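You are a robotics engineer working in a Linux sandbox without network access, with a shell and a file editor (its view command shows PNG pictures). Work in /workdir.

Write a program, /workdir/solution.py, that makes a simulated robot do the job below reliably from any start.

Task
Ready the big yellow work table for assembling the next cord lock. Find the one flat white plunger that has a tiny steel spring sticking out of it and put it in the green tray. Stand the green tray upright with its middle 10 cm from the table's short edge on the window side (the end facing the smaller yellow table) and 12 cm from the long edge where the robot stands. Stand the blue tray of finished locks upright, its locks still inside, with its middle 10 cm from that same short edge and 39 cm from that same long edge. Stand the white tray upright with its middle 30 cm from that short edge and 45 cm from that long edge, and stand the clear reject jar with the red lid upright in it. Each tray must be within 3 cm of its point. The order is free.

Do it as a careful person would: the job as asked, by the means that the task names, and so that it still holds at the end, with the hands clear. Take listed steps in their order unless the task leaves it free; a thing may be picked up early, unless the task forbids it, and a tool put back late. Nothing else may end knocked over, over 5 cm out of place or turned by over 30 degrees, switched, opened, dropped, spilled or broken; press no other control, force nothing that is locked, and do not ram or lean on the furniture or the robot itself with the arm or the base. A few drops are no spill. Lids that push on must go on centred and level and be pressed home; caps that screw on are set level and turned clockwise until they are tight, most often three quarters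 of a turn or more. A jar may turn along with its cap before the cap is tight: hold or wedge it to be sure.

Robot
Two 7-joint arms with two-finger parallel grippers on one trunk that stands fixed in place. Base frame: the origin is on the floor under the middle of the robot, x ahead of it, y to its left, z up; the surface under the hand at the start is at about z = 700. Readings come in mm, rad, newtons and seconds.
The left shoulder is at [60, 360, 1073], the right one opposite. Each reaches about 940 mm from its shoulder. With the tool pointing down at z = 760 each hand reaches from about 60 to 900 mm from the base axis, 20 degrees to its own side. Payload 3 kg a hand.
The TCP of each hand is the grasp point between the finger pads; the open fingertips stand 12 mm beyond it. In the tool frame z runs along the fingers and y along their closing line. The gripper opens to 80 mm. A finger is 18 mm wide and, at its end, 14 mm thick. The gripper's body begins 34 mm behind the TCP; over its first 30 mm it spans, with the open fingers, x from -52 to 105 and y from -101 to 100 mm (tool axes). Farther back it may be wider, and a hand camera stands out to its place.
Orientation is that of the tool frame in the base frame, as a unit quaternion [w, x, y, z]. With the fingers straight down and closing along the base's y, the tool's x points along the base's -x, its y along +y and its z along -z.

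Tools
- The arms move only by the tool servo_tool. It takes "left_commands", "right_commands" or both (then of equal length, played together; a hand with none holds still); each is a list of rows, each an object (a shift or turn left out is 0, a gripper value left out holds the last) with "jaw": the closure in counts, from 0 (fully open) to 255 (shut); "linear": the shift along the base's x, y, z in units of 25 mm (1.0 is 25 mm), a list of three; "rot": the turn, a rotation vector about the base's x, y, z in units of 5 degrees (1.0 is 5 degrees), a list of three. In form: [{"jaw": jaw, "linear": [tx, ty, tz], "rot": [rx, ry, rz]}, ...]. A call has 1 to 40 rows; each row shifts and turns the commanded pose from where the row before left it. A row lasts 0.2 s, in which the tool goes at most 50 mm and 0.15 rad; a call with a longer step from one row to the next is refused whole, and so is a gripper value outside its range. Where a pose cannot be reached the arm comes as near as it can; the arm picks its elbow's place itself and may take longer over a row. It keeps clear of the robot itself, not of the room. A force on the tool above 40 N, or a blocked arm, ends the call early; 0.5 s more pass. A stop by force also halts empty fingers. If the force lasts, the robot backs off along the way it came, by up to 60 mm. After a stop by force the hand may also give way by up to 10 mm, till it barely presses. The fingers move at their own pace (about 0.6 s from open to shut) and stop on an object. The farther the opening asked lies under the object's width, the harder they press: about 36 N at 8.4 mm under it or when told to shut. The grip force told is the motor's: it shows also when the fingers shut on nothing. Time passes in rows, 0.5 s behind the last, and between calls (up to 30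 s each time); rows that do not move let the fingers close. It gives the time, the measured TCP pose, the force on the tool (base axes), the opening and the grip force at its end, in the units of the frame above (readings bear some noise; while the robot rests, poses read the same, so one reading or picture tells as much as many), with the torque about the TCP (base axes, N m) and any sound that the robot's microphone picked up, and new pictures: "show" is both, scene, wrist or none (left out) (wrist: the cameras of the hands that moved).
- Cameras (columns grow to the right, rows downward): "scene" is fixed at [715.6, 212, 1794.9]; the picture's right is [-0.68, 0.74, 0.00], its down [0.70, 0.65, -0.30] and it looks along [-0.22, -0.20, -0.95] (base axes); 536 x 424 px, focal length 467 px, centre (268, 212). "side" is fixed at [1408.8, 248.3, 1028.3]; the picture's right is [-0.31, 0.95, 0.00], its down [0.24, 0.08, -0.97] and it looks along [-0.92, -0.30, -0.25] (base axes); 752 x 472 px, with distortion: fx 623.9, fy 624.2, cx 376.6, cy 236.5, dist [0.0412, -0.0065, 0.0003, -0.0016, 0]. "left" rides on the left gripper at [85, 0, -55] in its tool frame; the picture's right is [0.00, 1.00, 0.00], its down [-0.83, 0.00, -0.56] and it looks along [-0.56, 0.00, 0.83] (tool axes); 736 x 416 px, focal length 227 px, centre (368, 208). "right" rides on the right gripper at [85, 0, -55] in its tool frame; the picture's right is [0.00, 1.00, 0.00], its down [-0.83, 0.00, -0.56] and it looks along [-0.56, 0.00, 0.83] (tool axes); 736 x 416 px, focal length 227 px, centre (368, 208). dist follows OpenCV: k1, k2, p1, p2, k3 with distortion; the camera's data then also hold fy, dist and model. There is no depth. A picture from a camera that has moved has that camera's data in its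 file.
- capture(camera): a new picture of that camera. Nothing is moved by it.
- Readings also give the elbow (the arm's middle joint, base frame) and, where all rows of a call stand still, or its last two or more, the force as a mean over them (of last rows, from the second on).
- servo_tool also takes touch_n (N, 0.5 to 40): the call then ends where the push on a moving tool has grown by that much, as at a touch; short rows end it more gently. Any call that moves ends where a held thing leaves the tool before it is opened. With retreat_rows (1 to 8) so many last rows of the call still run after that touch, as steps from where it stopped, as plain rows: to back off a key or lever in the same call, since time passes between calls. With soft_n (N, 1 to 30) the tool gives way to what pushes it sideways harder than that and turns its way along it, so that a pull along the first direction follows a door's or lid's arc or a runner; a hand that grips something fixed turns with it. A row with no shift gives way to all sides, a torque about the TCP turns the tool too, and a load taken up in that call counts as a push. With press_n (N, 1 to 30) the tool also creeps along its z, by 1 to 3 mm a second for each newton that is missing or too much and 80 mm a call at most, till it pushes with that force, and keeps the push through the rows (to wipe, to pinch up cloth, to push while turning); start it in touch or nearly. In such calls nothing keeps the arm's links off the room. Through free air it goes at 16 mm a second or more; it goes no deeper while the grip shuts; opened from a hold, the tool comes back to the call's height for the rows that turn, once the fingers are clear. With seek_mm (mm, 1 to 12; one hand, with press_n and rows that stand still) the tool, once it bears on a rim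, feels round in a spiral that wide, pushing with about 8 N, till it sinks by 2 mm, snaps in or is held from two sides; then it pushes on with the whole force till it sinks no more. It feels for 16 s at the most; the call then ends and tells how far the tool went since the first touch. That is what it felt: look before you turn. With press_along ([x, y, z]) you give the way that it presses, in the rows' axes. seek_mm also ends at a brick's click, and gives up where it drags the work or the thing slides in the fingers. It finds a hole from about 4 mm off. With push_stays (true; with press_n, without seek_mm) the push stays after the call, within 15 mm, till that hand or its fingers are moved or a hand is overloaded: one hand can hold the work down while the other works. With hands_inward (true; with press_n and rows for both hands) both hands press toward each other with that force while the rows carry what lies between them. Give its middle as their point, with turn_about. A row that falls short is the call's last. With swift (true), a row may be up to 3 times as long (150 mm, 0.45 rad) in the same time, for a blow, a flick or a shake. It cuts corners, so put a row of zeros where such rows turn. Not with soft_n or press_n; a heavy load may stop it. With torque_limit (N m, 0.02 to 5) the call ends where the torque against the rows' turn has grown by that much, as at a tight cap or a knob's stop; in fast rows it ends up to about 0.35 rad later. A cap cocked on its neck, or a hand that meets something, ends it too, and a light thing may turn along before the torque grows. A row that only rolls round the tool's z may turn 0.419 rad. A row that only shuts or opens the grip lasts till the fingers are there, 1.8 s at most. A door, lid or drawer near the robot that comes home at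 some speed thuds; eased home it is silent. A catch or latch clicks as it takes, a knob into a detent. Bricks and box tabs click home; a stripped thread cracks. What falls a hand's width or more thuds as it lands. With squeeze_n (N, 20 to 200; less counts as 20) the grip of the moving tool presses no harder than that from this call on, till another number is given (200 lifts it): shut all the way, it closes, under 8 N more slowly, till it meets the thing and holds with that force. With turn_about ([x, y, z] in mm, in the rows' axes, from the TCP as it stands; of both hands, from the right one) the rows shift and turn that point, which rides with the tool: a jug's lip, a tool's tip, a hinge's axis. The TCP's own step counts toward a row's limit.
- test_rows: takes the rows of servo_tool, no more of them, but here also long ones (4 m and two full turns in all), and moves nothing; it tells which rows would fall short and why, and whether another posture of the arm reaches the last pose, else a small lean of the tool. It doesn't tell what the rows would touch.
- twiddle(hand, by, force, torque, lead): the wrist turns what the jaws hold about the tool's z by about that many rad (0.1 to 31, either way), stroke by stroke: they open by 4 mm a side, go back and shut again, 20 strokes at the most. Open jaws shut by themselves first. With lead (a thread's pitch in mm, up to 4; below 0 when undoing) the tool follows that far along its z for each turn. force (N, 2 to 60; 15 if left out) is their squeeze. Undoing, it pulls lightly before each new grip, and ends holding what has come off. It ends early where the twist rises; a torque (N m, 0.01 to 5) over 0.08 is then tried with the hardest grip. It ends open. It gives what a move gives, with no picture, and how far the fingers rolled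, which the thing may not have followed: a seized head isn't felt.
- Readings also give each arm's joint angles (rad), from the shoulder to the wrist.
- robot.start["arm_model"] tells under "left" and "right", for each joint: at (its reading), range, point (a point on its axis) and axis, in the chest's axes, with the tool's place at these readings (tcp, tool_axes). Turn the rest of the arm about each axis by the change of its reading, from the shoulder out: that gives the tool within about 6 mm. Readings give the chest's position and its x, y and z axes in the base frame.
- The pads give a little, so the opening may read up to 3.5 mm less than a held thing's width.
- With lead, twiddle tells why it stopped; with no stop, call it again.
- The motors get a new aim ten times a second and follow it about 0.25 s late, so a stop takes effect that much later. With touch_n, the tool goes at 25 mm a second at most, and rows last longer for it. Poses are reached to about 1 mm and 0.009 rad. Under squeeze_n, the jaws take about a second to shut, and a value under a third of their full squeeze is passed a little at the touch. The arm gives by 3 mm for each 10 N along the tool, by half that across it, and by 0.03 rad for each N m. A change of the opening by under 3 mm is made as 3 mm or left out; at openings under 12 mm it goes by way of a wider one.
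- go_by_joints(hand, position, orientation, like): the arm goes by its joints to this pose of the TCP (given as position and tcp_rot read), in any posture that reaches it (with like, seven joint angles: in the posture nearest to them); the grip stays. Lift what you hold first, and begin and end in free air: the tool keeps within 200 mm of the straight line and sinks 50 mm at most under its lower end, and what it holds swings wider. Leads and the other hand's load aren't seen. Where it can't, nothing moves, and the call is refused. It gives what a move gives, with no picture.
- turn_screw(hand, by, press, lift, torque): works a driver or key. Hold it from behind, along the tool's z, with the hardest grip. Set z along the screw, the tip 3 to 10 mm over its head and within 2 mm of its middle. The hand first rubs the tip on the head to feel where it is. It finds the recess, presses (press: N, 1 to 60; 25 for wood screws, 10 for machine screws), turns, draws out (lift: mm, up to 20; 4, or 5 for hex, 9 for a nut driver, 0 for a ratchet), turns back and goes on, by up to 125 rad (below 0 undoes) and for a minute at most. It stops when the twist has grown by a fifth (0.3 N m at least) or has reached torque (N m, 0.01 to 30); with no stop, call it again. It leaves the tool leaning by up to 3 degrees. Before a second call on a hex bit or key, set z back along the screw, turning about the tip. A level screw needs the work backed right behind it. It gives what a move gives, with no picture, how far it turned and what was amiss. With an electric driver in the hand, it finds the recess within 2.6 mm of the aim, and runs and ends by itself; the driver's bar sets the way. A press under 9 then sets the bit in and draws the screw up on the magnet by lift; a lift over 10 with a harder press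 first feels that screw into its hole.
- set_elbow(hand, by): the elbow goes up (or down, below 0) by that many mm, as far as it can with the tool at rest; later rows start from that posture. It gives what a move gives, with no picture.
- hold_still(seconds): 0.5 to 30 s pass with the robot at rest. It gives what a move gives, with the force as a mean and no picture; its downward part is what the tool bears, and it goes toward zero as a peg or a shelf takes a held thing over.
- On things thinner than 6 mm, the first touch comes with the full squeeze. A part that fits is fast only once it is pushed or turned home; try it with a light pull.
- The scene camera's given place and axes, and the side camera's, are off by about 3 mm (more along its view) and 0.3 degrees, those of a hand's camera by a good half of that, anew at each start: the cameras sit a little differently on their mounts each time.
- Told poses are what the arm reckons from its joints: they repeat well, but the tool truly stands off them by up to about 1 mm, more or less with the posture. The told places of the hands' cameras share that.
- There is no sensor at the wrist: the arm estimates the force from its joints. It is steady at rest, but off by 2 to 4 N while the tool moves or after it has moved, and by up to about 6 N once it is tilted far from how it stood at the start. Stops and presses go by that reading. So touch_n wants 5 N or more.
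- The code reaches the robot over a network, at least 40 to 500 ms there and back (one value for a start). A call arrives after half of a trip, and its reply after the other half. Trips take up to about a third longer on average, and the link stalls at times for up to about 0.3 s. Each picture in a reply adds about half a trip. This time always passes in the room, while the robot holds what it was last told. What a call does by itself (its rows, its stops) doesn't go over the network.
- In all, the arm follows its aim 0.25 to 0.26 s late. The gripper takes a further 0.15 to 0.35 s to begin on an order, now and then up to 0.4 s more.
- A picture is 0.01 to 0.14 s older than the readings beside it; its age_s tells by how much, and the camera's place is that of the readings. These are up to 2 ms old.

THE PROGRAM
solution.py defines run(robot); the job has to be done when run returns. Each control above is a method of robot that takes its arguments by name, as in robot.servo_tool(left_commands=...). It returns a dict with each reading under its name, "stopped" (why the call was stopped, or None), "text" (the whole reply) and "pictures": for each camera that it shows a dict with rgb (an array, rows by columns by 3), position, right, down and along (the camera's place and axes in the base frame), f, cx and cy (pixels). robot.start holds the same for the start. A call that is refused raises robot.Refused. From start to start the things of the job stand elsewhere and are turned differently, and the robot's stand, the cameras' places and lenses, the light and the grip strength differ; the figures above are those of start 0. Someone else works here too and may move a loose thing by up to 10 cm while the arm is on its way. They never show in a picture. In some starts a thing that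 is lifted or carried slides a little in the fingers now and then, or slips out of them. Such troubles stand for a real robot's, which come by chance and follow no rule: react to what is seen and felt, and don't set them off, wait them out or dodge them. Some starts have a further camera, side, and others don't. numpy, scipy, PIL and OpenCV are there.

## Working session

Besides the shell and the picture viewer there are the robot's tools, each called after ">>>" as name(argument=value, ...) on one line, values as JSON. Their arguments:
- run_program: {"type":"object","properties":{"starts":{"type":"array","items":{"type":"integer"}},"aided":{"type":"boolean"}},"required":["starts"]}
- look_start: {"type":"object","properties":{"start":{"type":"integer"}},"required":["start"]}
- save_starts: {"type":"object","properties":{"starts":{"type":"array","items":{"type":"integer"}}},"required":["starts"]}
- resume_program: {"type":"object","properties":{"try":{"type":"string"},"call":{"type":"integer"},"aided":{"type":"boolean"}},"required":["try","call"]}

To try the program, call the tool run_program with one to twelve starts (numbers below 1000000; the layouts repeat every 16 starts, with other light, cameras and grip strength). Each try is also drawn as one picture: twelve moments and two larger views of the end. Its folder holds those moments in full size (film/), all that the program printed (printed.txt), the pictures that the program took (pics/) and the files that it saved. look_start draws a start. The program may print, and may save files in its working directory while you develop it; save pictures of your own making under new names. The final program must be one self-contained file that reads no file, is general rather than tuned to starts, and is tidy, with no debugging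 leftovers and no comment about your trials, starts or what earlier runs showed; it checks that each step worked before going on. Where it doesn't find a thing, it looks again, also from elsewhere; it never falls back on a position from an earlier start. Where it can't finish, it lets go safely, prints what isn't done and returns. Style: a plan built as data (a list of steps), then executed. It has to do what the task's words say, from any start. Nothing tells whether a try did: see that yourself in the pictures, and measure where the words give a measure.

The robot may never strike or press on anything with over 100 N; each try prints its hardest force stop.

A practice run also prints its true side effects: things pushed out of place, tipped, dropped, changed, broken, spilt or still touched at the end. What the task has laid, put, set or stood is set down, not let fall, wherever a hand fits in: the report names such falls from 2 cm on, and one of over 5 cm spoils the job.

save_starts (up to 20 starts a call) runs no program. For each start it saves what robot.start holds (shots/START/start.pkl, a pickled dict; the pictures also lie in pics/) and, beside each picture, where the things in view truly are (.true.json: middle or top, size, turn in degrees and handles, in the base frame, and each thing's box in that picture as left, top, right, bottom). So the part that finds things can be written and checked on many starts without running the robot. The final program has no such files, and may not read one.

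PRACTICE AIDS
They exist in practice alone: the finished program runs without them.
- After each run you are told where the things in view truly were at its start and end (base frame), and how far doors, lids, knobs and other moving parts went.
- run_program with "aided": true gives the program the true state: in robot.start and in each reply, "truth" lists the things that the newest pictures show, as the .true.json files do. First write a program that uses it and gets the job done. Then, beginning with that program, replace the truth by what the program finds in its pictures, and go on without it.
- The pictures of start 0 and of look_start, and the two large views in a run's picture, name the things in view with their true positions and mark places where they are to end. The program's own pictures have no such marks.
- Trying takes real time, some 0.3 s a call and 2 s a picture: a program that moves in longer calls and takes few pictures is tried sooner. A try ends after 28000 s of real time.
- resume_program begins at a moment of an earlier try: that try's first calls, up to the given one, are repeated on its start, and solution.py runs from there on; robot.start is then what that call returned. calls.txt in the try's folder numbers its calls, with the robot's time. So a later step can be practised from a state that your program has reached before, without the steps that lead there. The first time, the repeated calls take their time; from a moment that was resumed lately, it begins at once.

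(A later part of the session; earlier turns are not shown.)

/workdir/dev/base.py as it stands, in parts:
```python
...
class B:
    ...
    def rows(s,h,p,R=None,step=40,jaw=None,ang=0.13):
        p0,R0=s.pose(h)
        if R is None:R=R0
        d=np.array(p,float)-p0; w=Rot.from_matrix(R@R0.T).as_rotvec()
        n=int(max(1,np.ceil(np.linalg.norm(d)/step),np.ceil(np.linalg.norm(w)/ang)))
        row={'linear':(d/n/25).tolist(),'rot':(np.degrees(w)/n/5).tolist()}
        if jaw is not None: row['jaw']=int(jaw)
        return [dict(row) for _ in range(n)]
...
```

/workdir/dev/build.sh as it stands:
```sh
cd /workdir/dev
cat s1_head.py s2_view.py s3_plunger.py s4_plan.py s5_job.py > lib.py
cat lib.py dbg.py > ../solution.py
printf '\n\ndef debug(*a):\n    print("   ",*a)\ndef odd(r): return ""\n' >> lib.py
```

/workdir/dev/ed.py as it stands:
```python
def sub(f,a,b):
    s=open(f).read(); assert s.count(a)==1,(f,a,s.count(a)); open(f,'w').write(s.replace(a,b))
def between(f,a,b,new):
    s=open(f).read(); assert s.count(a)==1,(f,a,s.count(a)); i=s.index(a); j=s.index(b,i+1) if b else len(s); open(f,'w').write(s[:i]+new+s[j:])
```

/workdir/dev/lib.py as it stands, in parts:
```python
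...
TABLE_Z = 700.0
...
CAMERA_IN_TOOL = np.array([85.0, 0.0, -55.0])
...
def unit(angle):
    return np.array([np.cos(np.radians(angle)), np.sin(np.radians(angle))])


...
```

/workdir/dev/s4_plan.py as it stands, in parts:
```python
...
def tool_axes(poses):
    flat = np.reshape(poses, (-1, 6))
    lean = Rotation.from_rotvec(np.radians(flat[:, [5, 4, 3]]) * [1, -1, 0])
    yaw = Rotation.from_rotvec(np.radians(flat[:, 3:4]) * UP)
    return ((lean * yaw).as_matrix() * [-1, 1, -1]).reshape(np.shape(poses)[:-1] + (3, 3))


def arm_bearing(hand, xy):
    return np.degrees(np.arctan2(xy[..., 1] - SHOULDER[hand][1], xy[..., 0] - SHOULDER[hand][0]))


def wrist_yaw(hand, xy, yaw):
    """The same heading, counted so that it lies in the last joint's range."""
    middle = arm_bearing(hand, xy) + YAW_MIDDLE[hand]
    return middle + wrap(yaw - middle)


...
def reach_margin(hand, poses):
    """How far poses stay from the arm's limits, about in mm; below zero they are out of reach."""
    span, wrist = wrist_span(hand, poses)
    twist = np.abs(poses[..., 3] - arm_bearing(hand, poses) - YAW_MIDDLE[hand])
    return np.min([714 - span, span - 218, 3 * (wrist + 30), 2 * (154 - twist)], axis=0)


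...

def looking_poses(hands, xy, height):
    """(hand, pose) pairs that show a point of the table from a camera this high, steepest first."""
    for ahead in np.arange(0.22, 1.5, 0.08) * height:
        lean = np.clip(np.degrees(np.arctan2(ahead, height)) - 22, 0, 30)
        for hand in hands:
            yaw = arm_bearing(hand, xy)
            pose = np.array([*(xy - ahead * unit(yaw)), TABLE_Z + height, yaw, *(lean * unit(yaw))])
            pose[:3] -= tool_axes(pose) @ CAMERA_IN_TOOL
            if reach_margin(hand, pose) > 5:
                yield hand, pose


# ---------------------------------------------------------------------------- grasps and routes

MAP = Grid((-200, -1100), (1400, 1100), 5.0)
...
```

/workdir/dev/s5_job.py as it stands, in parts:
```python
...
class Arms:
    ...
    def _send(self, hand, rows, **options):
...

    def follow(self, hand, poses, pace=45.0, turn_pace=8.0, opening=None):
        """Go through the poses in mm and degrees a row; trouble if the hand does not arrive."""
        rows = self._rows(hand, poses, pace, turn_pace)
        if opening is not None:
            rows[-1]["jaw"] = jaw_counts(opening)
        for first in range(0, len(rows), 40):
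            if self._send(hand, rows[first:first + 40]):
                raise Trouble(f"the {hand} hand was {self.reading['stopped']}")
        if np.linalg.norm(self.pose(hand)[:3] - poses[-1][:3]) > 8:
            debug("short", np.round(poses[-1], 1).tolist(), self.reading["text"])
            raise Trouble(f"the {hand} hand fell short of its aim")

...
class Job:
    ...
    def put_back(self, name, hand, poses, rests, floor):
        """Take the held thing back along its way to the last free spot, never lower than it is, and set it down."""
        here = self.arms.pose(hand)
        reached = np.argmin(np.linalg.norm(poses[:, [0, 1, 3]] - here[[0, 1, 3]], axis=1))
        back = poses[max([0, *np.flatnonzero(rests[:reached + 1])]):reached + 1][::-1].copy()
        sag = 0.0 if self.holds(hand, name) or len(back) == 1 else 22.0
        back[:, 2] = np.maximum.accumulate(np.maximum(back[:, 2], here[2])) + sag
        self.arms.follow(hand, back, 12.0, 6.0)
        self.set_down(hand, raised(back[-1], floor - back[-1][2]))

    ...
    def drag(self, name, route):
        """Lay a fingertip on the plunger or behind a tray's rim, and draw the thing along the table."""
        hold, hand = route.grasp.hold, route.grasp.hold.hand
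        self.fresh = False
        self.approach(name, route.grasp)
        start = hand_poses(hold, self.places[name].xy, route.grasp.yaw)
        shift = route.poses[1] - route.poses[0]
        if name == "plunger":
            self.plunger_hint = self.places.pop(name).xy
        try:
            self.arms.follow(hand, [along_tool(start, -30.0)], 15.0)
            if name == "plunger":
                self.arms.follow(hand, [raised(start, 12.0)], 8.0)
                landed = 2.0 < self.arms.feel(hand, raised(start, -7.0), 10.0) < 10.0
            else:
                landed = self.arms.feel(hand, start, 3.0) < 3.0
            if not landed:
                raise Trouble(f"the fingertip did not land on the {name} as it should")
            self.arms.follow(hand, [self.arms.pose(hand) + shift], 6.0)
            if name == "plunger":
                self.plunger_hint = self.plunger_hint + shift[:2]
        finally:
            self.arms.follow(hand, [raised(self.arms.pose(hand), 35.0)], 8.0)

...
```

>>> run_program(starts=[8,11])

```text
start 8: the program ran to its end; ended at 469 s after 236 calls; force stops 1, the hardest at 40 N; side effects: none; picture: runs/016_start8/film.png
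truly, at the start (base frame, mm): cord lock plunger with a spring on it middle [939.0, -284.0, 702.0], turned -165.0 degrees; pass tray top [561.0, -315.0, 704.0], turned 90.0 degrees; green parts tray middle [561.0, -315.0, 717.0], turned 90.0 degrees; assembly spot top [890.0, -350.0, 700.0], turned 90.0 degrees; blue parts tray middle [692.0, 142.0, 717.0], turned -7.0 degrees; yellow work table top [550.0, -130.0, 700.0], turned 90.0 degrees; white parts tray middle [303.0, -202.0, 715.0], turned 15.0 degrees; reject jar middle [503.0, 173.0, 744.0], turned 102.0 degrees; reject tray top [303.0, -202.0, 704.0], turned 15.0 degrees; jar lid middle [503.0, 173.0, 784.0], turned 102.0 degrees; finished cord lock middle [651.0, 130.0, 708.0], turned -82.0 degrees; cord lock button middle [652.0, 171.0, 708.0], slid to -0.0 (shut 0.0, open 3.0); finished cord lock middle [689.0, 123.0, 708.0], turned -81.0 degrees; finished cord lock middle [658.0, 171.0, 708.0], turned 92.0 degrees; tissue pack middle [290.0, -400.0, 737.0]; kitchen scale tare button middle [534.0, 255.0, 719.0], slid to -0.0 (shut 0.0, open 2.0)
truly, at the end (base frame, mm): cord lock plunger with a spring on it middle [859.0, -437.0, 706.0], turned -105.0 degrees; pass tray top [860.0, -435.0, 704.0], turned 90.0 degrees; green parts tray middle [860.0, -435.0, 717.0], turned 90.0 degrees; assembly spot top [890.0, -350.0, 700.0], turned 90.0 degrees; blue parts tray middle [591.0, -435.0, 717.0], turned 0.0 degrees; yellow work table top [550.0, -130.0, 700.0], turned 90.0 degrees; white parts tray middle [533.0, -234.0, 715.0], turned 0.0 degrees; reject jar middle [531.0, -237.0, 748.0], turned 117.0 degrees; reject tray top [533.0, -234.0, 704.0], turned 0.0 degrees; tissue pack middle [290.0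, -400.0, 737.0]; jar lid middle [531.0, -237.0, 788.0], turned 117.0 degrees; rubber stamp middle [530.0, 470.0, 734.0], turned -95.0 degrees; desk lamp middle [575.0, 566.0, 928.0], turned 20.0 degrees; kitchen scale tare button middle [534.0, 255.0, 719.0], slid to -0.0 (shut 0.0, open 2.0)
truly, parts that move: cord lock button slides from 0 (shut) to 3 (open) mm: -0 at the start, -0 to -0 on the way, -0 at the end; kitchen scale tare button slides from 0 (shut) to 2 (open) mm: -0 at the start, -0 to -0 on the way, -0 at the end
plunger: the right hand was stopped in row 4 (right hand): the force on the tool passed its limit at 40 N (the readings are from after the stop); the commanded pose is now the measured one
The table is ready.

start 11: the program ran to its end; ended at 282 s after 140 calls; force stops 0; side effects: none; picture: runs/016_start11/film.png
truly, at the start (base frame, mm): cord lock plunger with a spring on it middle [303.0, 107.0, 702.0], turned -26.0 degrees; pass tray top [680.0, 140.0, 704.0], turned -90.0 degrees; green parts tray middle [680.0, 140.0, 717.0], turned -90.0 degrees; assembly spot top [360.0, 200.0, 700.0], turned -90.0 degrees; blue parts tray middle [645.0, -114.0, 717.0], turned 126.0 degrees; yellow work table top [700.0, -20.0, 700.0], turned -90.0 degrees; white parts tray middle [870.0, -138.0, 715.0], turned 69.0 degrees; reject jar middle [760.0, -272.0, 744.0], turned 142.0 degrees; reject tray top [870.0, -138.0, 704.0], turned 69.0 degrees; jar lid middle [760.0, -272.0, 784.0], turned 142.0 degrees; finished cord lock middle [647.0, -159.0, 708.0], turned -136.0 degrees; cord lock button middle [651.0, -163.0, 708.0], slid to -0.0 (shut 0.0, open 3.0); cord lock button middle [622.0, -131.0, 708.0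], slid to -0.0 (shut 0.0, open 3.0); finished cord lock middle [460.0, -215.0, 704.0], turned 145.0 degrees; finished cord lock middle [626.0, -126.0, 708.0], turned 141.0 degrees; cord lock button middle [456.0, -220.0, 704.0], slid to -0.0 (shut 0.0, open 3.0)
truly, at the end (base frame, mm): cord lock plunger with a spring on it middle [377.0, 280.0, 706.0], turned 39.0 degrees; pass tray top [389.0, 280.0, 704.0], turned -90.0 degrees; green parts tray middle [389.0, 280.0, 717.0], turned -90.0 degrees; assembly spot top [360.0, 200.0, 700.0], turned -90.0 degrees; blue parts tray middle [661.0, 283.0, 717.0], turned 90.0 degrees; yellow work table top [700.0, -20.0, 700.0], turned -90.0 degrees; white parts tray middle [721.0, 83.0, 715.0], turned 90.0 degrees; reject jar middle [719.0, 84.0, 748.0], turned 157.0 degrees; reject tray top [721.0, 83.0, 704.0], turned 90.0 degrees; parts scoop middle [400.0, -460.0, 716.0], turned -75.0 degrees; finished cord lock middle [390.0, -305.0, 704.0], turned -90.0 degrees; cord lock button middle [396.0, -305.0, 704.0], slid to -0.0 (shut 0.0, open 3.0); marker pen middle [330.0, -500.0, 709.0], turned -82.0 degrees; finished cord lock middle [450.0, -320.0, 704.0], turned -6.0 degrees; cord lock button middle [451.0, -314.0, 704.0], slid to -0.0 (shut 0.0, open 3.0); finished cord lock middle [365.0, -245.0, 704.0], turned -74.0 degrees
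truly, parts that move: cord lock button slides from 0 (shut) to 3 (open) mm: -0 at the start, -0 to -0 on the way, -0 at the end; kitchen scale tare button slides from 0 (shut) to 2 (open) mm: -0 at the start, -0 to -0 on the way, -0 at the end
plunger: it slipped out of the fingers
The table is ready.
```

```bash
cd /workdir; cp solution.py dev/good_v3.py; python3 dev/sumup.py 016; sed -n 1,50p runs/016_start8/log.txt | cut -c1-260 | sed 's/np.float64//g; s/the force on the tool changed by as much as was asked.*/TOUCH/'
```

```text
== 016_start8
   FORCE40, [plunger: the right hand was stopped in row 4 (right hand): the f], p:r p10 L43, g:r, b:r, w:r, j:l L47, [The table is ready.]
== 016_start11
   p:l L43, [plunger: it slipped out of the fingers], p:l L43, g:l, b:l, w:r, j:r p10 L47, [The table is ready.]
  send left 16 {} -> [330.0, 379.5, 1099.8, -15.2, 0.0, 0.1] 80.0 [-0.6, -1.4, -0.2] None 
  send right 10 {} -> [329.1, -380.5, 1100.0, 14.8, -0.0, 0.1] 80.0 [0.8, -0.2, -0.4] None 
survey {'green tray': ([558.0, -317.0], 90), 'blue tray': ([691.0, 142.0], 172), 'white tray': ([301.0, -204.0], 15), 'jar': ([502.0, 172.0], 0)}
test every row is in reach
  send right 22 {} -> [853.5, -319.7, 835.0, 2.9, 6.4, 0.3] 80.0 [0.3, 0.6, -0.8] None 
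plungers [([838.9, -241.4], 117, -0.01), ([789.8, -309.4], 277, -0.04)]
test every row is in reach
  send right 10 {} -> [815.2, -301.3, 825.6, 4.7, -0.1, -0.3] 80.0 [-0.1, 0.9, 0.4] None 
plungers [([839.5, -241.5], 118, 0.02), ([790.5, -309.6], 278, -0.03)]
test every row is in reach
  send right 10 {} -> [891.6, -289.1, 849.9, 4.6, 15.8, 1.6] 80.0 [-0.1, 0.4, -1.0] None 
plungers [([938.8, -284.6], 194, 0.19), ([837.8, -241.8], 119, -0.02)]
drag plunger Hold(hand='right', offset=((1.366955340016482), (46.48165223299918)), z=(719.979910157186), lean=(-40, 2.0), opening=80.0) cost 980 [[914.0, -324.0, 720.0, 150.0, 34.0, -22.0], [794.0, -444.0, 720.0, 150.0, 34.0, -22.
test every row is in reach
  send right 30 {} -> [884.3, -305.7, 762.2, 150.0, 33.6, -21.8] 80.0 [0.7, 0.9, -0.8] None 
hover plunger [([939.7, -282.2], 194, 0.5), ([841.4, -305.6], 30, -0.7)]
  send right 2 {} -> [899.2, -311.5, 743.0, 149.9, 33.5, -21.8] 80.0 [1.0, 0.0, 2.0] None 
  send right 3 {} -> [915.0, -322.0, 731.9, 149.9, 33.5, -21.8] 80.0 [0.7, -0.6, 0.9] None 
  send right 11 {'touch_n': 6.0} -> [916.0, -321.3, 720.8, 149.9, 33.9, -21.6] 80.0 [1.5, 0.2, -0.4] stopped in row 9 (right hand): TOUCH
  send right 29 {} -> [793.3, -440.1, 720.5, 149.9, 34.0, -21.8] 80.0 [1.9, 1.2, 0.6] None 
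  send right 5 {} -> [793.0, -440.0, 754.8, 149.9, 34.0, -21.8] 80.0 [0.6, -0.2, -0.6] None 
  send right 30 {} -> [330.0, -380.7, 1100.2, 15.2, 0.2, 0.3] 80.0 [0.8, -0.8, -0.6] None 
survey {'green tray': ([558.0, -317.0], 90), 'blue tray': ([691.0, 142.0], 172), 'white tray': ([301.0, -204.0], 16), 'jar': ([502.0, 172.0], 0)}
test every row is in reach
  send right 22 {} -> [849.9, -403.8, 825.3, -3.2, 0.0, 0.0] 80.0 [0.0, 0.1, 1.3] None 
plungers [([927.7, -294.7], 194, 0.12), ([821.9, -278.8], 94, -0.02)]
test every row is in reach
  send right 10 {} -> [873.7, -310.4, 835.3, 3.4, 6.5, 0.3] 80.0 [1.2, 0.7, 1.0] None 
plungers [([926.0, -296.7], 194, 0.11), ([787.0, -289.2], 259, -0.0)]
test every row is in reach
  send right 10 {} -> [805.7, -301.9, 825.7, 4.4, -0.3, -0.0] 80.0 [-0.9, 0.0, 0.8] None 
plungers [([840.0, -241.3], 118, 0.01), ([790.9, -309.5], 278, -0.01)]
test every row is in reach
  send right 10 {} -> [886.9, -302.8, 849.6, 4.3, 15.9, 1.1] 80.0 [0.7, 0.4, -0.4] None 
plungers [([925.5, -296.6], 194, 0.24), ([838.0, -241.5], 118, -0.02)]
drag plunger Hold(hand='right', offset=((-0.554374895657245), (46.488143933070134)), z=(720.0089412783867), lean=(-33, 2.0), opening=80.0) cost 677 [[902.0, -337.0, 720.0, 149.0, 27.0, -19.0], [795.0, -441.0, 720.0, 149.0, 27.0, -
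test every row is in reach
  send right 30 {} -> [877.4, -319.2, 767.0, 148.9, 27.1, -18.6] 80.0 [0.4, 0.3, -0.4] None 
hover plunger [([926.6, -294.2], 195, 0.36), ([841.6, -305.3], 30, -0.8)]
  send right 2 {} -> [890.0, -325.4, 744.7, 149.4, 27.3, -18.6] 80.0 [-0.8, 1.2, -0.7] None 
  send right 3 {} -> [902.6, -334.1, 731.8, 149.4, 27.3, -18.6] 80.0 [-0.1, 0.5, -0.2] None 
  send right 11 {'touch_n': 6.0} -> [903.1, -334.2, 721.0, 148.8, 27.5, -18.7] 80.0 [1.4, -0.1, 1.5] stopped in row 9 (right hand): TOUCH
  send right 26 {} -> [796.8, -438.3, 720.6, 148.8, 27.4, -18.8] 80.0 [1.3, 0.9, 0.7] None 
  send right 5 {} -> [796.3, -438.4, 755.4, 148.8, 27.3, -18.7] 80.0 [1.2, 1.3, -1.3] None 
  send right 30 {} -> [329.7, -380.5, 1100.0, 15.1, 0.1, 0.1] 80.0 [1.3, 1.5, -0.1] None 
survey {'green tray': ([558.0, -317.0], 90), 'blue tray': ([691.0, 142.0], 172), 'white tray': ([301.0, -204.0], 16), 'jar': ([502.0, 172.0], 0)}
test every row is in reach
  send right 22 {} -> [850.2, -400.2, 826.1, -2.7, -0.0, -0.3] 80.0 [0.7, -0.9, -0.9] None 
plungers [([940.7, -297.3], 147, 0.29), ([821.7, -279.0], 94, -0.03)]
drag plunger Hold(hand='right', offset=((1.366955340016482), (46.48165223299918)), z=(719.979910157186), lean=(-40, 2.0), opening=80.0) cost 956 [[916.0, -336.0, 720.0, 149.0, 33.0, -22.0], [800.0, -415.0, 720.0, 149.0, 33.0, -22.
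```

```bash
cd /workdir; sed -n 51,112p runs/016_start8/log.txt | cut -c1-200 | sed 's/np.float64//g; s/the force on the tool changed by.*/TOUCH/' | grep -v "^test\|^survey"; ls runs/016_start8/pics | tr '\n' ' '
```

```text
  send right 30 {} -> [886.3, -316.6, 762.2, 148.8, 33.2, -22.3] 80.0 [2.2, 0.7, 1.3] None 
hover plunger [([939.6, -296.5], 147, 0.5), ([841.2, -305.1], 29, -0.78)]
  send right 2 {} -> [898.0, -325.0, 742.6, 148.8, 33.3, -22.2] 80.0 [1.5, 0.8, 1.2] None 
  send right 3 {} -> [914.2, -336.4, 732.0, 149.6, 33.4, -22.4] 80.0 [0.2, 1.2, 0.1] None 
  send right 11 {'touch_n': 6.0} -> [916.2, -334.7, 720.8, 149.0, 33.6, -22.6] 80.0 [0.5, 0.6, 1.2] stopped in row 9 (right hand): TOUCH
  send right 24 {} -> [800.5, -414.6, 720.8, 148.9, 33.2, -22.4] 80.0 [2.0, 0.3, -0.4] None 
  send right 5 {} -> [800.0, -414.9, 756.0, 148.9, 33.2, -22.4] 80.0 [2.0, -0.9, 0.0] None 
  send right 30 {} -> [329.2, -378.6, 1099.5, 15.1, -0.1, -0.0] 80.0 [0.4, -0.4, -1.1] None 
  send right 22 {} -> [854.9, -375.1, 824.9, -0.8, 0.1, -0.1] 80.0 [0.5, 0.6, -0.2] None 
plungers [([931.6, -304.0], 147, 0.3), ([839.6, -239.9], 118, -0.03)]
drag plunger Hold(hand='right', offset=((1.366955340016482), (46.48165223299918)), z=(719.979910157186), lean=(-40, 2.0), opening=80.0) cost 675 [[919.0, -349.0, 720.0, 1
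  send right 36 {} -> [885.3, -338.5, 762.8, 165.3, 38.1, -12.0] 80.0 [0.3, 0.5, 0.5] None 
hover plunger [([930.2, -302.2], 148, 0.5), ([853.0, -316.1], 131, -0.87)]
  send right 2 {} -> [898.7, -341.5, 742.8, 165.9, 38.5, -11.8] 80.0 [1.2, -0.2, 1.5] None 
  send right 3 {} -> [917.2, -346.8, 732.5, 165.4, 38.1, -12.2] 80.0 [0.5, 0.8, -0.8] None 
  send right 11 {'touch_n': 6.0} -> [918.5, -346.7, 720.9, 165.3, 38.4, -11.5] 80.0 [1.2, 0.2, 0.1] stopped in row 9 (right hand): TOUCH
  send right 22 {} -> [907.0, -352.0, 720.5, 165.2, 38.4, -11.5] 80.0 [1.4, -1.0, -1.3] stopped in row 4 (right hand): the force on the tool passed its limit at 40 N (the readings are from after the s
  send right 5 {} -> [907.6, -352.7, 755.6, 165.3, 38.4, -11.5] 80.0 [1.9, 0.3, -2.0] None stops so far: 1, the hardest at 40 N
PRINT plunger: the right hand was stopped in row 4 (right hand): the force on the tool passed its limit at 40 N (the readings are from after the stop); the commanded pose is now the measured one
  send right 30 {} -> [329.3, -379.9, 1099.9, 14.9, -0.3, 0.2] 80.0 [1.0, -0.4, 0.1] None stops so far: 1, the hardest at 40 N
  send right 22 {} -> [886.7, -304.6, 851.5, 3.9, 16.2, 0.9] 80.0 [0.8, 0.4, -0.2] None stops so far: 1, the hardest at 40 N
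plungers [([931.6, -303.4], 187, 0.08), ([837.6, -241.4], 118, -0.01)]
  send right 10 {} -> [846.3, -309.0, 825.1, 3.4, -0.1, 0.2] 80.0 [-0.1, -0.9, -0.6] None stops so far: 1, the hardest at 40 N
plungers [([839.3, -241.3], 118, 0.01), ([790.3, -309.4], 278, -0.04)]
  send right 10 {} -> [856.6, -199.5, 839.7, 11.6, 9.4, 1.8] 80.0 [0.5, 0.7, -1.4] None stops so far: 1, the hardest at 40 N
plungers [([932.1, -305.1], 187, 0.36), ([820.9, -282.7], 93, -0.19)]
drag plunger Hold(hand='right', offset=((1.366955340016482), (46.48165223299918)), z=(719.979910157186), lean=(-40, 2.0), opening=80.0) cost 690 [[907.0, -344.0, 720.0, 1
  send right 30 {} -> [878.2, -323.8, 762.0, 148.4, 33.0, -22.5] 80.0 [0.8, 0.8, 0.0] None stops so far: 1, the hardest at 40 N
hover plunger [([932.8, -300.6], 189, 0.5), ([841.3, -304.8], 30, -0.69)]
  send right 2 {} -> [891.5, -328.3, 743.3, 148.4, 33.1, -22.4] 80.0 [1.5, 0.9, 0.1] None stops so far: 1, the hardest at 40 N
  send right 3 {} -> [907.2, -340.0, 731.3, 149.1, 33.3, -22.7] 80.0 [-0.1, 1.2, 0.2] None stops so far: 1, the hardest at 40 N
  send right 11 {'touch_n': 6.0} -> [907.4, -339.6, 720.9, 148.3, 33.2, -22.3] 80.0 [0.9, 0.3, 0.6] stopped in row 9 (right hand): TOUCH
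  send right 22 {} -> [799.1, -412.5, 720.6, 148.5, 33.0, -22.7] 80.0 [1.7, 1.4, -0.3] None stops so far: 1, the hardest at 40 N
  send right 5 {} -> [799.3, -412.2, 756.2, 148.5, 33.0, -22.7] 80.0 [1.8, 1.0, -1.6] None stops so far: 1, the hardest at 40 N
  send right 30 {} -> [328.5, -380.1, 1099.4, 14.9, 0.1, 0.1] 80.0 [1.0, 1.4, -1.5] None stops so far: 1, the hardest at 40 N
  send right 22 {} -> [855.8, -373.2, 825.5, -0.8, -0.2, -0.3] 80.0 [0.4, -0.1, 0.3] None stops so far: 1, the hardest at 40 N
plungers [([914.9, -312.9], 189, 0.1), ([839.1, -239.9], 119, -0.03)]
  send right 10 {} -> [805.1, -300.8, 824.5, 4.5, 0.2, 0.1] 80.0 [0.3, 0.2, -0.2] None stops so far: 1, the hardest at 40 N
plungers [([790.9, -309.6], 278, -0.0), ([840.0, -241.5], 118, -0.01)]
  send right 10 {} -> [879.6, -316.7, 845.7, 3.0, 12.6, 0.7] 80.0 [0.4, 0.3, -0.7] None stops so far: 1, the hardest at 40 N
plungers [([913.8, -314.0], 189, 0.21), ([838.1, -241.3], 118, -0.01)]
drag plunger Hold(hand='right', offset=((-2.7342331396315376), (46.49873865117053)), z=(719.7601129451268), lean=(-25, 2.0), opening=80.0) cost 537 [[892.0, -355.0, 720.0
  send right 30 {} -> [873.0, -340.6, 769.3, 147.9, 20.0, -15.0] 80.0 [0.6, 0.6, -0.8] None stops so far: 1, the hardest at 40 N
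hover plunger [([915.1, -311.3], 190, 0.5), ([821.0, -277.6], 94, -0.22)]
  send right 2 {} -> [882.0, -344.6, 747.7, 148.4, 20.2, -14.7] 80.0 [0.0, 1.1, 1.0] None stops so far: 1, the hardest at 40 N
  send right 3 {} -> [892.9, -352.9, 731.2, 148.1, 20.1, -14.7] 80.0 [1.8, 0.4, 0.0] None stops so far: 1, the hardest at 40 N
  send right 11 {'touch_n': 6.0} -> [893.8, -352.2, 720.7, 147.7, 20.6, -14.9] 80.0 [0.7, 0.8, 1.3] stopped in row 9 (right hand): TOUCH
  send right 19 {} -> [799.5, -412.8, 720.1, 147.8, 20.1, -15.2] 80.0 [2.0, 0.0, -0.5] None stops so far: 1, the hardest at 40 N
000_left.json 000_left.png 000_right.json 000_right.png 000_scene.json 000_scene.png 000_side.json 000_side.png 004_scene.json 004_scene.png 005_left.json 005_left.png 006_right.json 006_right.png 010_right.json 010_right.png 013_right.json 013_right.png 017_right.json 017_right.png 021_right.json 021_right.png 031_scene.json 031_scene.png 032_left.json 032_left.png 033_right.json 033_right.png 037_right.json 037_right.png 040_right.json 040_right.png 044_right.json 044_right.png 048_right.json 048_right.png 052_right.json 052_right.png 062_scene.json 062_scene.png 063_left.json 063_left.png 064_right.json 064_right.png 068_right.json 068_right.png 072_right.json 072_right.png 081_scene.json 081_scene.png 082_left.json 082_left.png 083_right.json 083_right.png 086_right.json 086_right.png 091_right.json 091_right.png 099_scene.json 099_scene.png 100_left.json 100_left.png 101_right.json 101_right.png 104_right.json 104_right.png 108_right.json 108_right.png 111_right.json 111_right.png 115_right.json 115_right.png 123_scene.json 123_scene.png 124_left.json 124_left.png 125_right.json 125_right.png 128_right.json 128_right.png 131_right.json 131_right.png 135_right.json 135_right.png 138_right.json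 138_right.png 147_scene.json 147_scene.png 148_left.json 148_left.png 149_right.json 149_right.png 152_right.json 152_right.png 156_right.json 156_right.png 167_right.json 167_right.png 174_right.json 174_right.png 177_scene.json 177_scene.png 178_left.json 178_left.png 179_right.json 179_right.png 182_right.json 182_right.png 197_right.json 197_right.png 199_scene.json 199_scene.png 200_left.json 200_left.png 201_right.json 201_right.png 204_left.json 204_left.png 209_right.json 209_right.png 224_right.json 224_right.png 226_scene.json 226_scene.png 227_left.json 227_left.png 228_right.json 228_right.png 231_right.json 231_right.png 245_right.json 245_right.png 247_scene.json 247_scene.png 248_left.json 248_left.png 249_right.json 249_right.png 252_left.json 252_left.png 261_left.json 261_left.png 268_left.json 268_left.png 270_scene.json 270_scene.png 271_left.json 271_left.png 272_right.json 272_right.png 
```

```bash
cd /workdir/dev; cat > e23.py <<'E'
from ed import *
between('s4_plan.py','def looking_poses(','\n\n# ----','''def looking_poses(hands, xy, height):
    """(hand, pose) pairs that show a point of the table from a camera this high, steep ones first.

    For a far point the hand turns round, which brings its camera farther out.
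    """
    facing = [(0, ahead, np.clip(np.degrees(np.arctan(ahead)) - 22, 0, 30)) for ahead in np.arange(0.22, 1.5, 0.08)]
    for (turn, ahead, lean), hand in itertools.product(facing[:4] + [(180, 0.0, 20), (180, 0.2, 30)] + facing[4:], hands):
        outward = arm_bearing(hand, xy)
        pose = np.array([*(xy - ahead * height * unit(outward)), TABLE_Z + height,
                         wrist_yaw(hand, xy, outward + turn), *(lean * unit(outward))])
        pose[:3] -= tool_axes(pose) @ CAMERA_IN_TOOL
        if reach_margin(hand, pose) > 5:
            yield hand, pose
''')
sub('s5_job.py','def follow(self, hand, poses, pace=45.0, turn_pace=8.0, opening=None):','def follow(self, hand, poses, pace=45.0, turn_pace=8.0, opening=None, **options):')
sub('s5_job.py','''            if self._send(hand, rows[first:first + 40]):
''','''            if self._send(hand, rows[first:first + 40], **options):
''')
sub('s5_job.py','''            self.arms.follow(hand, [self.arms.pose(hand) + shift], 6.0)
''','''            here = self.arms.pose(hand)
            press = {"press_n": 6.0, "press_along": [0, 0, -1]} if name == "plunger" else {}
            self.arms.follow(hand, [here] * 4 + [here + shift], 6.0, **press)
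''')
E
python3 e23.py && sh build.sh; grep -n "white tray has been moved" -B6 ../runs/013_start11/log.txt | cut -c1-150; wc -l ../runs/013_start11/calls.txt; awk 'NR>=95 && NR<=112' ../runs/013_start11/calls.txt | cut -c1-120
```

```text
83-  send left 16 {} -> [329.4, 380.2, 1100.3, -14.9, 0.1, -0.2] 79.6 [-0.9, -0.2, 0.1] None 
84-survey {'green tray': ([392.0, 281.0], 90), 'blue tray': ([666.0, 281.0], 91), 'white tray': ([870.0, -137.0], 69), 'jar': ([760.0, -270.0], 0)}
85-route white tray Hold(hand='right', offset=(0, np.float64(47.44203811574921)), z=724.0, lean=(0, -10.0), opening=28.0) 69 cost 468 lift 12 to [673.
86-test every row is in reach
87-  send right 22 {} -> [813.1, -115.8, 799.0, 69.4, 9.5, -3.5] 28.0 [-1.0, -1.3, 0.5] None 
88-refind white tray [ 949.6 -112.9] 68.4 1.0
89:PRINT white tray: the white tray has been moved
253 ../runs/013_start11/calls.txt
95 179.0 s capture
96 179.3 s capture
97 179.6 s capture
98 180.9 s capture
99 181.2 s capture
100 181.5 s capture
101 185.0 s test_rows
102 188.9 s servo_tool
103 189.1 s capture
104 190.2 s servo_tool
105 191.5 s servo_tool
106 196.4 s servo_tool
107 198.1 s servo_tool
108 199.2 s servo_tool
109 201.4 s servo_tool
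110 202.3 s servo_tool
111 205.3 s servo_tool
112 206.5 s servo_tool
```

>>> run_program(starts=[24])

```text
start 24: the program ran to its end; ended at 264 s after 136 calls; force stops 0; side effects: none; picture: runs/017_start24/film.png
truly, at the start (base frame, mm): cord lock plunger with a spring on it middle [939.0, -284.0, 702.0], turned -165.0 degrees; pass tray top [561.0, -315.0, 704.0], turned 90.0 degrees; green parts tray middle [561.0, -315.0, 717.0], turned 90.0 degrees; assembly spot top [890.0, -350.0, 700.0], turned 90.0 degrees; blue parts tray middle [692.0, 142.0, 717.0], turned -7.0 degrees; yellow work table top [550.0, -130.0, 700.0], turned 90.0 degrees; white parts tray middle [303.0, -202.0, 715.0], turned 15.0 degrees; reject jar middle [503.0, 173.0, 744.0], turned 102.0 degrees; reject tray top [303.0, -202.0, 704.0], turned 15.0 degrees; jar lid middle [503.0, 173.0, 784.0], turned 102.0 degrees; tissue pack middle [290.0, -400.0, 737.0]; finished cord lock middle [651.0, 130.0, 708.0], turned -82.0 degrees; kitchen scale tare button middle [534.0, 255.0, 719.0], slid to -0.0 (shut 0.0, open 2.0); cord lock button middle [652.0, 171.0, 708.0], slid to -0.0 (shut 0.0, open 3.0); finished cord lock middle [658.0, 171.0, 708.0], turned 92.0 degrees; finished cord lock middle [689.0, 123.0, 708.0], turned -81.0 degrees
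truly, at the end (base frame, mm): cord lock plunger with a spring on it middle [871.0, -435.0, 706.0], turned 104.0 degrees; pass tray top [867.0, -433.0, 704.0], turned 90.0 degrees; green parts tray middle [867.0, -433.0, 717.0], turned 90.0 degrees; assembly spot top [890.0, -350.0, 700.0], turned 90.0 degrees; blue parts tray middle [595.0, -436.0, 717.0], turned 0.0 degrees; yellow work table top [550.0, -130.0, 700.0], turned 90.0 degrees; white parts tray middle [537.0, -235.0, 715.0], turned 0.0 degrees; reject jar middle [538.0, -235.0, 748.0], turned 103.0 degrees; reject tray top [537.0, -235.0, 704.0], turned 0.0 degrees; tissue pack middle [290.0, -400.0, 737.0]; jar lid middle [538.0, -235.0, 788.0], turned 103.0 degrees; rubber stamp middle [530.0, 470.0, 734.0], turned -95.0 degrees; desk lamp middle [575.0, 566.0, 928.0], turned 20.0 degrees; kitchen scale tare button middle [534.0, 255.0, 719.0], slid to -0.0 (shut 0.0, open 2.0)
truly, parts that move: kitchen scale tare button slides from 0 (shut) to 2 (open) mm: -0 at the start, -0 to -0 on the way, -0 at the end; cord lock button slides from 0 (shut) to 3 (open) mm: -0 at the start, -0 to -0 on the way, -0 at the end
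The table is ready.
```

```bash
cd /workdir; cp solution.py dev/good_v3.py; sed -n 1,32p runs/017_start24/log.txt | cut -c1-170 | sed 's/np.float64//g; s/the force on the tool changed by.*/TOUCH/' | grep -v "^test"; awk 'NR>=84 && NR<=95' runs/013_start11/calls.txt | tr '\n' ';'
```

```text
  send right 10 {} -> [329.9, -379.8, 1099.7, 14.9, 0.1, -0.1] 80.0 [1.5, -1.0, 1.5] None 
  send left 16 {} -> [330.4, 379.5, 1099.3, -14.9, -0.1, -0.1] 80.0 [1.1, 0.2, -0.2] None 
survey {'green tray': ([563.0, -318.0], 90), 'blue tray': ([694.0, 142.0], 172), 'white tray': ([304.0, -205.0], 15), 'jar': ([505.0, 172.0], 0)}
  send right 28 {} -> [803.7, -323.1, 798.9, 182.9, 20.0, 0.7] 80.0 [0.0, -1.5, -0.8] None 
plungers [([939.7, -283.0], 194, 0.5), ([676.0, -273.0], 183, 0.0)]
drag plunger Hold(hand='right', offset=((1.366955340016482), (46.48165223299918)), z=(719.979910157186), lean=(-40, 2.0), opening=80.0) cost
  send right 18 {} -> [886.0, -303.0, 762.3, 149.9, 33.6, -21.5] 80.0 [0.4, -0.1, -2.3] None 
hover plunger [([940.4, -283.2], 195, 0.39), ([844.0, -306.8], 30, -0.74)]
  send right 2 {} -> [899.1, -312.6, 742.6, 149.9, 33.8, -21.7] 80.0 [1.3, -0.9, -0.5] None 
  send right 3 {} -> [916.3, -322.3, 732.9, 150.1, 33.6, -22.2] 80.0 [0.4, -1.4, -0.9] None 
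  send right 11 {'touch_n': 6.0} -> [916.8, -322.4, 720.4, 150.0, 34.1, -21.4] 80.0 [-0.1, -1.7, 0.3] stopped in row 11 (right hand): TOUCH
  send right 36 {'press_n': 6.0, 'press_along': [0, 0, -1]} -> [806.6, -478.0, 716.2, 150.1, 33.9, -20.6] 80.0 [-2.6, 1.0, 2.7] None 
  send right 5 {} -> [806.6, -479.4, 749.5, 150.3, 33.8, -21.1] 80.0 [0.8, -0.9, -2.8] None 
  send right 30 {} -> [330.4, -380.1, 1099.7, 14.8, -0.5, 0.2] 80.0 [2.1, -1.2, 0.7] None 
survey {'green tray': ([563.0, -318.0], 90), 'blue tray': ([694.0, 142.0], 172), 'white tray': ([304.0, -205.0], 15), 'jar': ([505.0, 172.0], 0)}
  send right 22 {} -> [847.8, -440.6, 826.0, -5.8, 0.5, 0.2] 80.0 [-1.3, -1.9, 1.1] None 
plungers [([870.8, -405.5], 201, 0.23), ([790.9, -311.8], 277, -0.02)]
route plunger Hold(hand='right', offset=((-1.0621778264910713), 0), z=(715.8923048454133), lean=(-30, 0), opening=30) 111 cost 3614 lift 43 to [ 561. 
  send right 30 {} -> [861.8, -381.5, 763.2, 110.8, 10.8, -28.1] 40.0 [-0.1, -1.8, -1.0] None 
hover plunger [([873.0, -404.1], 202, 0.48), ([855.8, -318.8], 131, -0.49)]
  send right 1 {} -> [862.6, -379.0, 763.5, 111.9, 11.2, -27.9] 29.6 [0.1, -1.6, -0.1] None 
  send right 2 {} -> [868.2, -391.6, 741.8, 111.9, 11.2, -27.9] 29.6 [1.0, -1.2, 0.1] None 
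  send right 3 {} -> [873.7, -404.7, 730.5, 111.3, 10.9, -28.1] 29.6 [0.5, -1.6, 0.6] None 
  send right 11 {'touch_n': 6.0} -> [873.9, -404.3, 715.6, 111.6, 11.0, -27.7] 29.6 [2.1, -0.8, -0.5] stopped in row 11 (right hand): TOUCH
touch 4.300422297143531
  send right 1 {} -> [873.7, -404.3, 716.3, 111.6, 11.0, -27.7] 29.6 [1.3, -1.7, -1.3] None 
  send right 1 {} -> [873.7, -404.3, 716.4, 111.6, 11.0, -27.7] 16.8 [1.2, -1.7, -1.0] None 
shut 16.8
84 171.8 s capture;85 172.1 s capture;86 173.4 s capture;87 173.6 s capture;88 173.9 s capture;89 175.2 s capture;90 175.6 s capture;91 175.8 s capture;92 177.1 s capture;93 177.4 s capture;94 177.6 s capture;95 179.0 s capture;
```

>>> resume_program(try="013_start11", call=96)

```text
start 11: the program ran to its end; ended at 877 s after 393 calls; force stops 0; side effects: none; picture: runs/018_start11/film.png
truly, at the start (base frame, mm): cord lock plunger with a spring on it middle [303.0, 107.0, 702.0], turned -26.0 degrees; pass tray top [680.0, 140.0, 704.0], turned -90.0 degrees; green parts tray middle [680.0, 140.0, 717.0], turned -90.0 degrees; assembly spot top [360.0, 200.0, 700.0], turned -90.0 degrees; blue parts tray middle [645.0, -114.0, 717.0], turned 126.0 degrees; yellow work table top [700.0, -20.0, 700.0], turned -90.0 degrees; white parts tray middle [870.0, -138.0, 715.0], turned 69.0 degrees; reject jar middle [760.0, -272.0, 744.0], turned 142.0 degrees; reject tray top [870.0, -138.0, 704.0], turned 69.0 degrees; jar lid middle [760.0, -272.0, 784.0], turned 142.0 degrees; finished cord lock middle [647.0, -159.0, 708.0], turned -136.0 degrees; cord lock button middle [651.0, -163.0, 708.0], slid to -0.0 (shut 0.0, open 3.0); cord lock button middle [622.0, -131.0, 708.0], slid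 to -0.0 (shut 0.0, open 3.0); finished cord lock middle [460.0, -215.0, 704.0], turned 145.0 degrees; finished cord lock middle [626.0, -126.0, 708.0], turned 141.0 degrees; cord lock button middle [456.0, -220.0, 704.0], slid to -0.0 (shut 0.0, open 3.0)
truly, at the end (base frame, mm): cord lock plunger with a spring on it middle [391.0, 281.0, 706.0], turned 31.0 degrees; pass tray top [390.0, 282.0, 704.0], turned -90.0 degrees; green parts tray middle [390.0, 282.0, 717.0], turned -90.0 degrees; assembly spot top [360.0, 200.0, 700.0], turned -90.0 degrees; blue parts tray middle [663.0, 281.0, 717.0], turned 91.0 degrees; yellow work table top [700.0, -20.0, 700.0], turned -90.0 degrees; white parts tray middle [722.0, 77.0, 715.0], turned 88.0 degrees; reject jar middle [719.0, 79.0, 748.0], turned 142.0 degrees; reject tray top [722.0, 77.0, 704.0], turned 88.0 degrees; parts scoop middle [400.0, -460.0, 716.0], turned -75.0 degrees; finished cord lock middle [390.0, -305.0, 704.0], turned -90.0 degrees; cord lock button middle [396.0, -305.0, 704.0], slid to -0.0 (shut 0.0, open 3.0); marker pen middle [330.0, -500.0, 709.0], turned -82.0 degrees; finished cord lock middle [450.0, -320.0, 704.0], turned -6.0 degrees; cord lock button middle [451.0, -314.0, 704.0], slid to -0.0 (shut 0.0, open 3.0); finished cord lock middle [365.0, -245.0, 704.0], turned -74.0 degrees
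truly, parts that move: cord lock button slides from 0 (shut) to 3 (open) mm: -0 at the start, -0 to -0 on the way, -0 at the end; kitchen scale tare button slides from 0 (shut) to 2 (open) mm: -0 at the start, -0 to -0 on the way, -0 at the end
plunger: no plunger with a spring is to be seen
plunger: no plunger with a spring is to be seen
plunger: no plunger with a spring is to be seen
plunger: no plunger with a spring is to be seen
plunger: no plunger with a spring is to be seen
plunger: no plunger with a spring is to be seen
Not done: plunger put in green tray
```

```bash
cd /workdir; grep -n "^drag" -A34 runs/018_start11/log.txt | cut -c1-190 | sed 's/np.float64//g; s/the force on the tool changed by.*/TOUCH/' | grep -v "test every"
```

```text
331:drag white tray Hold(hand='right', offset=((34.91896386865571), (-64.32157161886303)), z=(736.479910157186), lean=(-40, -2.0), opening=80.0) cost 566 [[877.
333-  send right 34 {} -> [838.5, -109.7, 794.6, 213.5, 32.2, 23.5] 79.5 [-0.3, 1.2, -0.1] None 
334-refind white tray [ 943.8 -114.3] 68.9 1.0
335-  send right 4 {} -> [863.9, -91.8, 759.7, 213.5, 32.2, 23.5] 79.5 [-2.4, 0.3, 0.0] None 
336-  send right 15 {'touch_n': 6.0} -> [879.2, -79.9, 736.4, 213.3, 32.3, 23.8] 79.5 [-1.3, -0.8, 0.7] None 
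337-  send right 21 {} -> [778.8, -90.1, 736.6, 213.3, 32.4, 23.8] 79.5 [-1.6, -0.2, -0.8] None 
338-  send right 5 {} -> [778.7, -90.0, 771.4, 213.3, 32.3, 23.7] 79.5 [-1.5, 0.8, -1.1] None 
339-  send right 34 {} -> [329.6, -380.3, 1100.0, 14.9, -0.1, 0.1] 79.5 [-0.5, -0.1, 0.8] None 
340-survey {'green tray': ([393.0, 280.0], 90), 'blue tray': ([665.0, 277.0], 90), 'white tray': ([860.0, -115.0], 53), 'jar': ([759.0, -272.0], 0)}
341-route white tray Hold(hand='right', offset=(-20, (47.44203811574921)), z=724.0, lean=(15, -10.0), opening=28.0) 53 cost 738 lift 12 to [673.  59. 736.  90.  10.  15.] True
343-  send right 22 {} -> [788.3, -110.3, 795.7, 53.2, 17.1, 6.1] 27.5 [-1.3, 0.6, -0.2] None 
344-refind white tray [ 864.8 -114.9] 53.4 1.0
345-  send right 1 {} -> [793.1, -110.9, 795.5, 53.7, 16.9, 5.8] 27.5 [-2.5, 0.8, 0.3] None 
346-  send right 4 {} -> [805.8, -105.7, 752.4, 53.0, 17.2, 6.3] 27.5 [-1.2, 1.1, 0.9] None 
347-  send right 14 {'touch_n': 6.0} -> [814.6, -103.2, 724.8, 53.4, 17.0, 6.0] 27.5 [-1.2, 0.4, 1.1] None 
348-  send right 1 {} -> [815.2, -103.1, 725.5, 53.4, 17.1, 5.7] 2.9 [-2.0, 0.1, 2.0] None 
349-shut 2.9
350-  send right 2 {} -> [814.5, -102.3, 734.8, 53.4, 16.6, 6.0] 2.9 [-2.0, -0.7, -1.2] None 
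351-  send right 21 {} -> [672.9, 59.1, 736.3, 90.3, 10.0, 15.2] 2.9 [-0.1, -0.1, 0.4] None 
352-  send right 1 {} -> [672.9, 59.2, 736.3, 89.8, 10.0, 15.2] 2.9 [-0.5, 0.1, 0.1] None 
353-  send right 10 {'touch_n': 6.0} -> [673.3, 59.1, 725.3, 89.8, 10.4, 15.0] 2.9 [-0.2, 0.2, 2.9] stopped in row 10 (right hand): TOUCH
354-set down 5.315675862067035 2.9
355-  send right 1 {} -> [673.7, 58.8, 724.3, 89.7, 10.0, 15.0] 27.9 [-0.7, 0.4, 1.2] None 
356-  send right 4 {} -> [665.5, 47.5, 767.2, 89.8, 10.0, 15.0] 27.9 [-0.4, -0.1, -0.6] None 
357-  send right 24 {} -> [330.0, -379.5, 1099.7, 15.2, -0.1, 0.2] 80.0 [-1.0, -0.1, 0.3] None 
359-  send left 21 {} -> [748.3, 67.8, 894.9, -22.8, 0.0, 0.0] 79.6 [-0.7, 0.1, 0.9] None 
360-refind white tray [722.6  76.3] 88.1 1.0
361-area white tray 8833.0
362-  send left 21 {} -> [329.7, 379.0, 1100.3, -15.2, 0.0, 0.1] 79.6 [-0.7, 0.0, 0.9] None 
363-survey {'green tray': ([393.0, 280.0], 90), 'blue tray': ([665.0, 277.0], 90), 'white tray': ([723.0, 76.0], 89), 'jar': ([759.0, -272.0], 0)}
364-route jar Hold(hand='right', offset=(0, 0), z=(761.0), lean=(0, 0), opening=80.0) 0 cost 2426 lift 47 to [723.  76. 808.   0.   0.   0.] True
```

```bash
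cd /workdir; cat dev/sumup.py; grep -h "^test" runs/01[2-8]_*/log.txt | grep -v "every row" | cut -c1-260 | sort | uniq -c; grep -n "^test" -B1 -A12 runs/013_start10/log.txt | grep -A12 -B1 "fall short" | cut -c1-200 | sed 's/np.float64//g'
```

```text
# short view of the logs of a run: python3 sumup.py RUN [starts for detail]
import sys,glob,re
for d in sorted(glob.glob(f'/workdir/runs/{sys.argv[1]}_start*'),key=lambda s:int(s.split('start')[1])):
    if len(sys.argv)>2 and d.split('start')[1] not in sys.argv[2:]: continue
    print('==',d.split('/')[-1]); out=[]
    for l in open(d+'/log.txt'):
        l=re.sub(r'np\.float64\(([^)]*)\)',r'\1',l.rstrip()); l=re.sub(r'(\d\.\d)\d+',r'\1',l)
        if l.startswith('test every'): continue
        if len(sys.argv)==2:
            m=re.match(r"route (\w)[\w ]* Hold\(hand='(\w).*lean=\((.*?), (.*?)\).*cost (\d+) lift (\d+).* (True|False)",l)
            if m: out.append(f"{m[1]}:{m[2]}"+(f" p{m[3]}" if m[3]!='0' else '')+(f" t{m[4]}" if abs(float(m[4]))>11 else '')+(f" L{m[6]}" if m[6]!='12' else '')+(' ASIDE' if m[7]=='False' else ''))
            elif l.startswith('PRINT'): out.append('['+l[6:70]+']')
            elif l.startswith('test'): out.append('X')
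            elif 'passed its limit' in l and l.startswith('  send'): out.append('FORCE'+re.search(r'at (\d+) N',l)[1])
            continue
        l=l.replace('Hold(hand=','(').replace('offset=','').replace('opening=','')
        print(l[:200])
    if out: print('   '+', '.join(out))
      2 test right hand would fall short: row 5, 6, 7, 8 (row 5: the arm would meet the other arm; short by 4.0 mm and 0.017 rad; no clear posture reaches the last pose from here; it does with the tool turned by [
      1 test right hand would fall short: row 6, 7, 8 (row 6: the arm would meet the other arm; short by 13.0 mm and 0.07 rad; no clear posture reaches the last pose from here; it does with the tool turned by [-0.
      2 test right hand would fall short: row 8, 9, 10 (row 8: the arm would meet the other arm; short by 134.0 mm and 0.122 rad; another posture of the arm reaches the last pose)
      1 test right hand would fall short: row 8, 9, 10 (row 8: the arm would meet the other arm; short by 65.0 mm and 0.087 rad; another posture of the arm reaches the last pose)
54-  send right 4 {} -> [279.2, 231.8, 773.6, 89.9, 10.1, -0.0] 27.5 [1.0, -0.5, -0.2] None 
55:test right hand would fall short: row 5, 6, 7, 8 (row 5: the arm would meet the other arm; short by 4.0 mm and 0.017 rad; no clear posture reaches the last pose from here; it does with the tool tur
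56-  send right 24 {} -> [329.9, -379.7, 1099.6, 15.2, 0.1, -0.1] 80.0 [-0.1, -0.5, 0.2] None 
57:test every row is in reach
58-  send left 11 {} -> [367.6, 219.6, 894.6, -24.3, -0.4, -0.0] 80.0 [1.6, -0.6, 0.1] None 
59-refind green tray [339.7 231.8] 89.8 1.0
60-area green tray 249.0
61-  send left 11 {} -> [329.4, 380.5, 1099.5, -14.9, 0.2, -0.1] 80.0 [2.4, -0.5, 0.4] None 
62-survey {'green tray': ([340.0, 232.0], 90), 'blue tray': ([498.0, -322.0], 0), 'white tray': ([841.0, -333.0], 76), 'jar': ([684.0, -362.0], 0)}
63:test every row is in reach
64-  send right 16 {} -> [528.3, -318.6, 894.0, 5.0, -0.2, -0.1] 80.0 [-0.8, -0.1, -1.2] None 
65-refind blue tray [ 502.4 -321.3] 0.5 1.0
66-area blue tray 2556.0
67-route blue tray Hold(hand='right', offset=(0, (-57.44203811574921)), z=729.0, lean=(0, 10.0), opening=28.0) 0 cost 798 lift 57 to [610. 175. 741.   0.  -0.  10.] True
```

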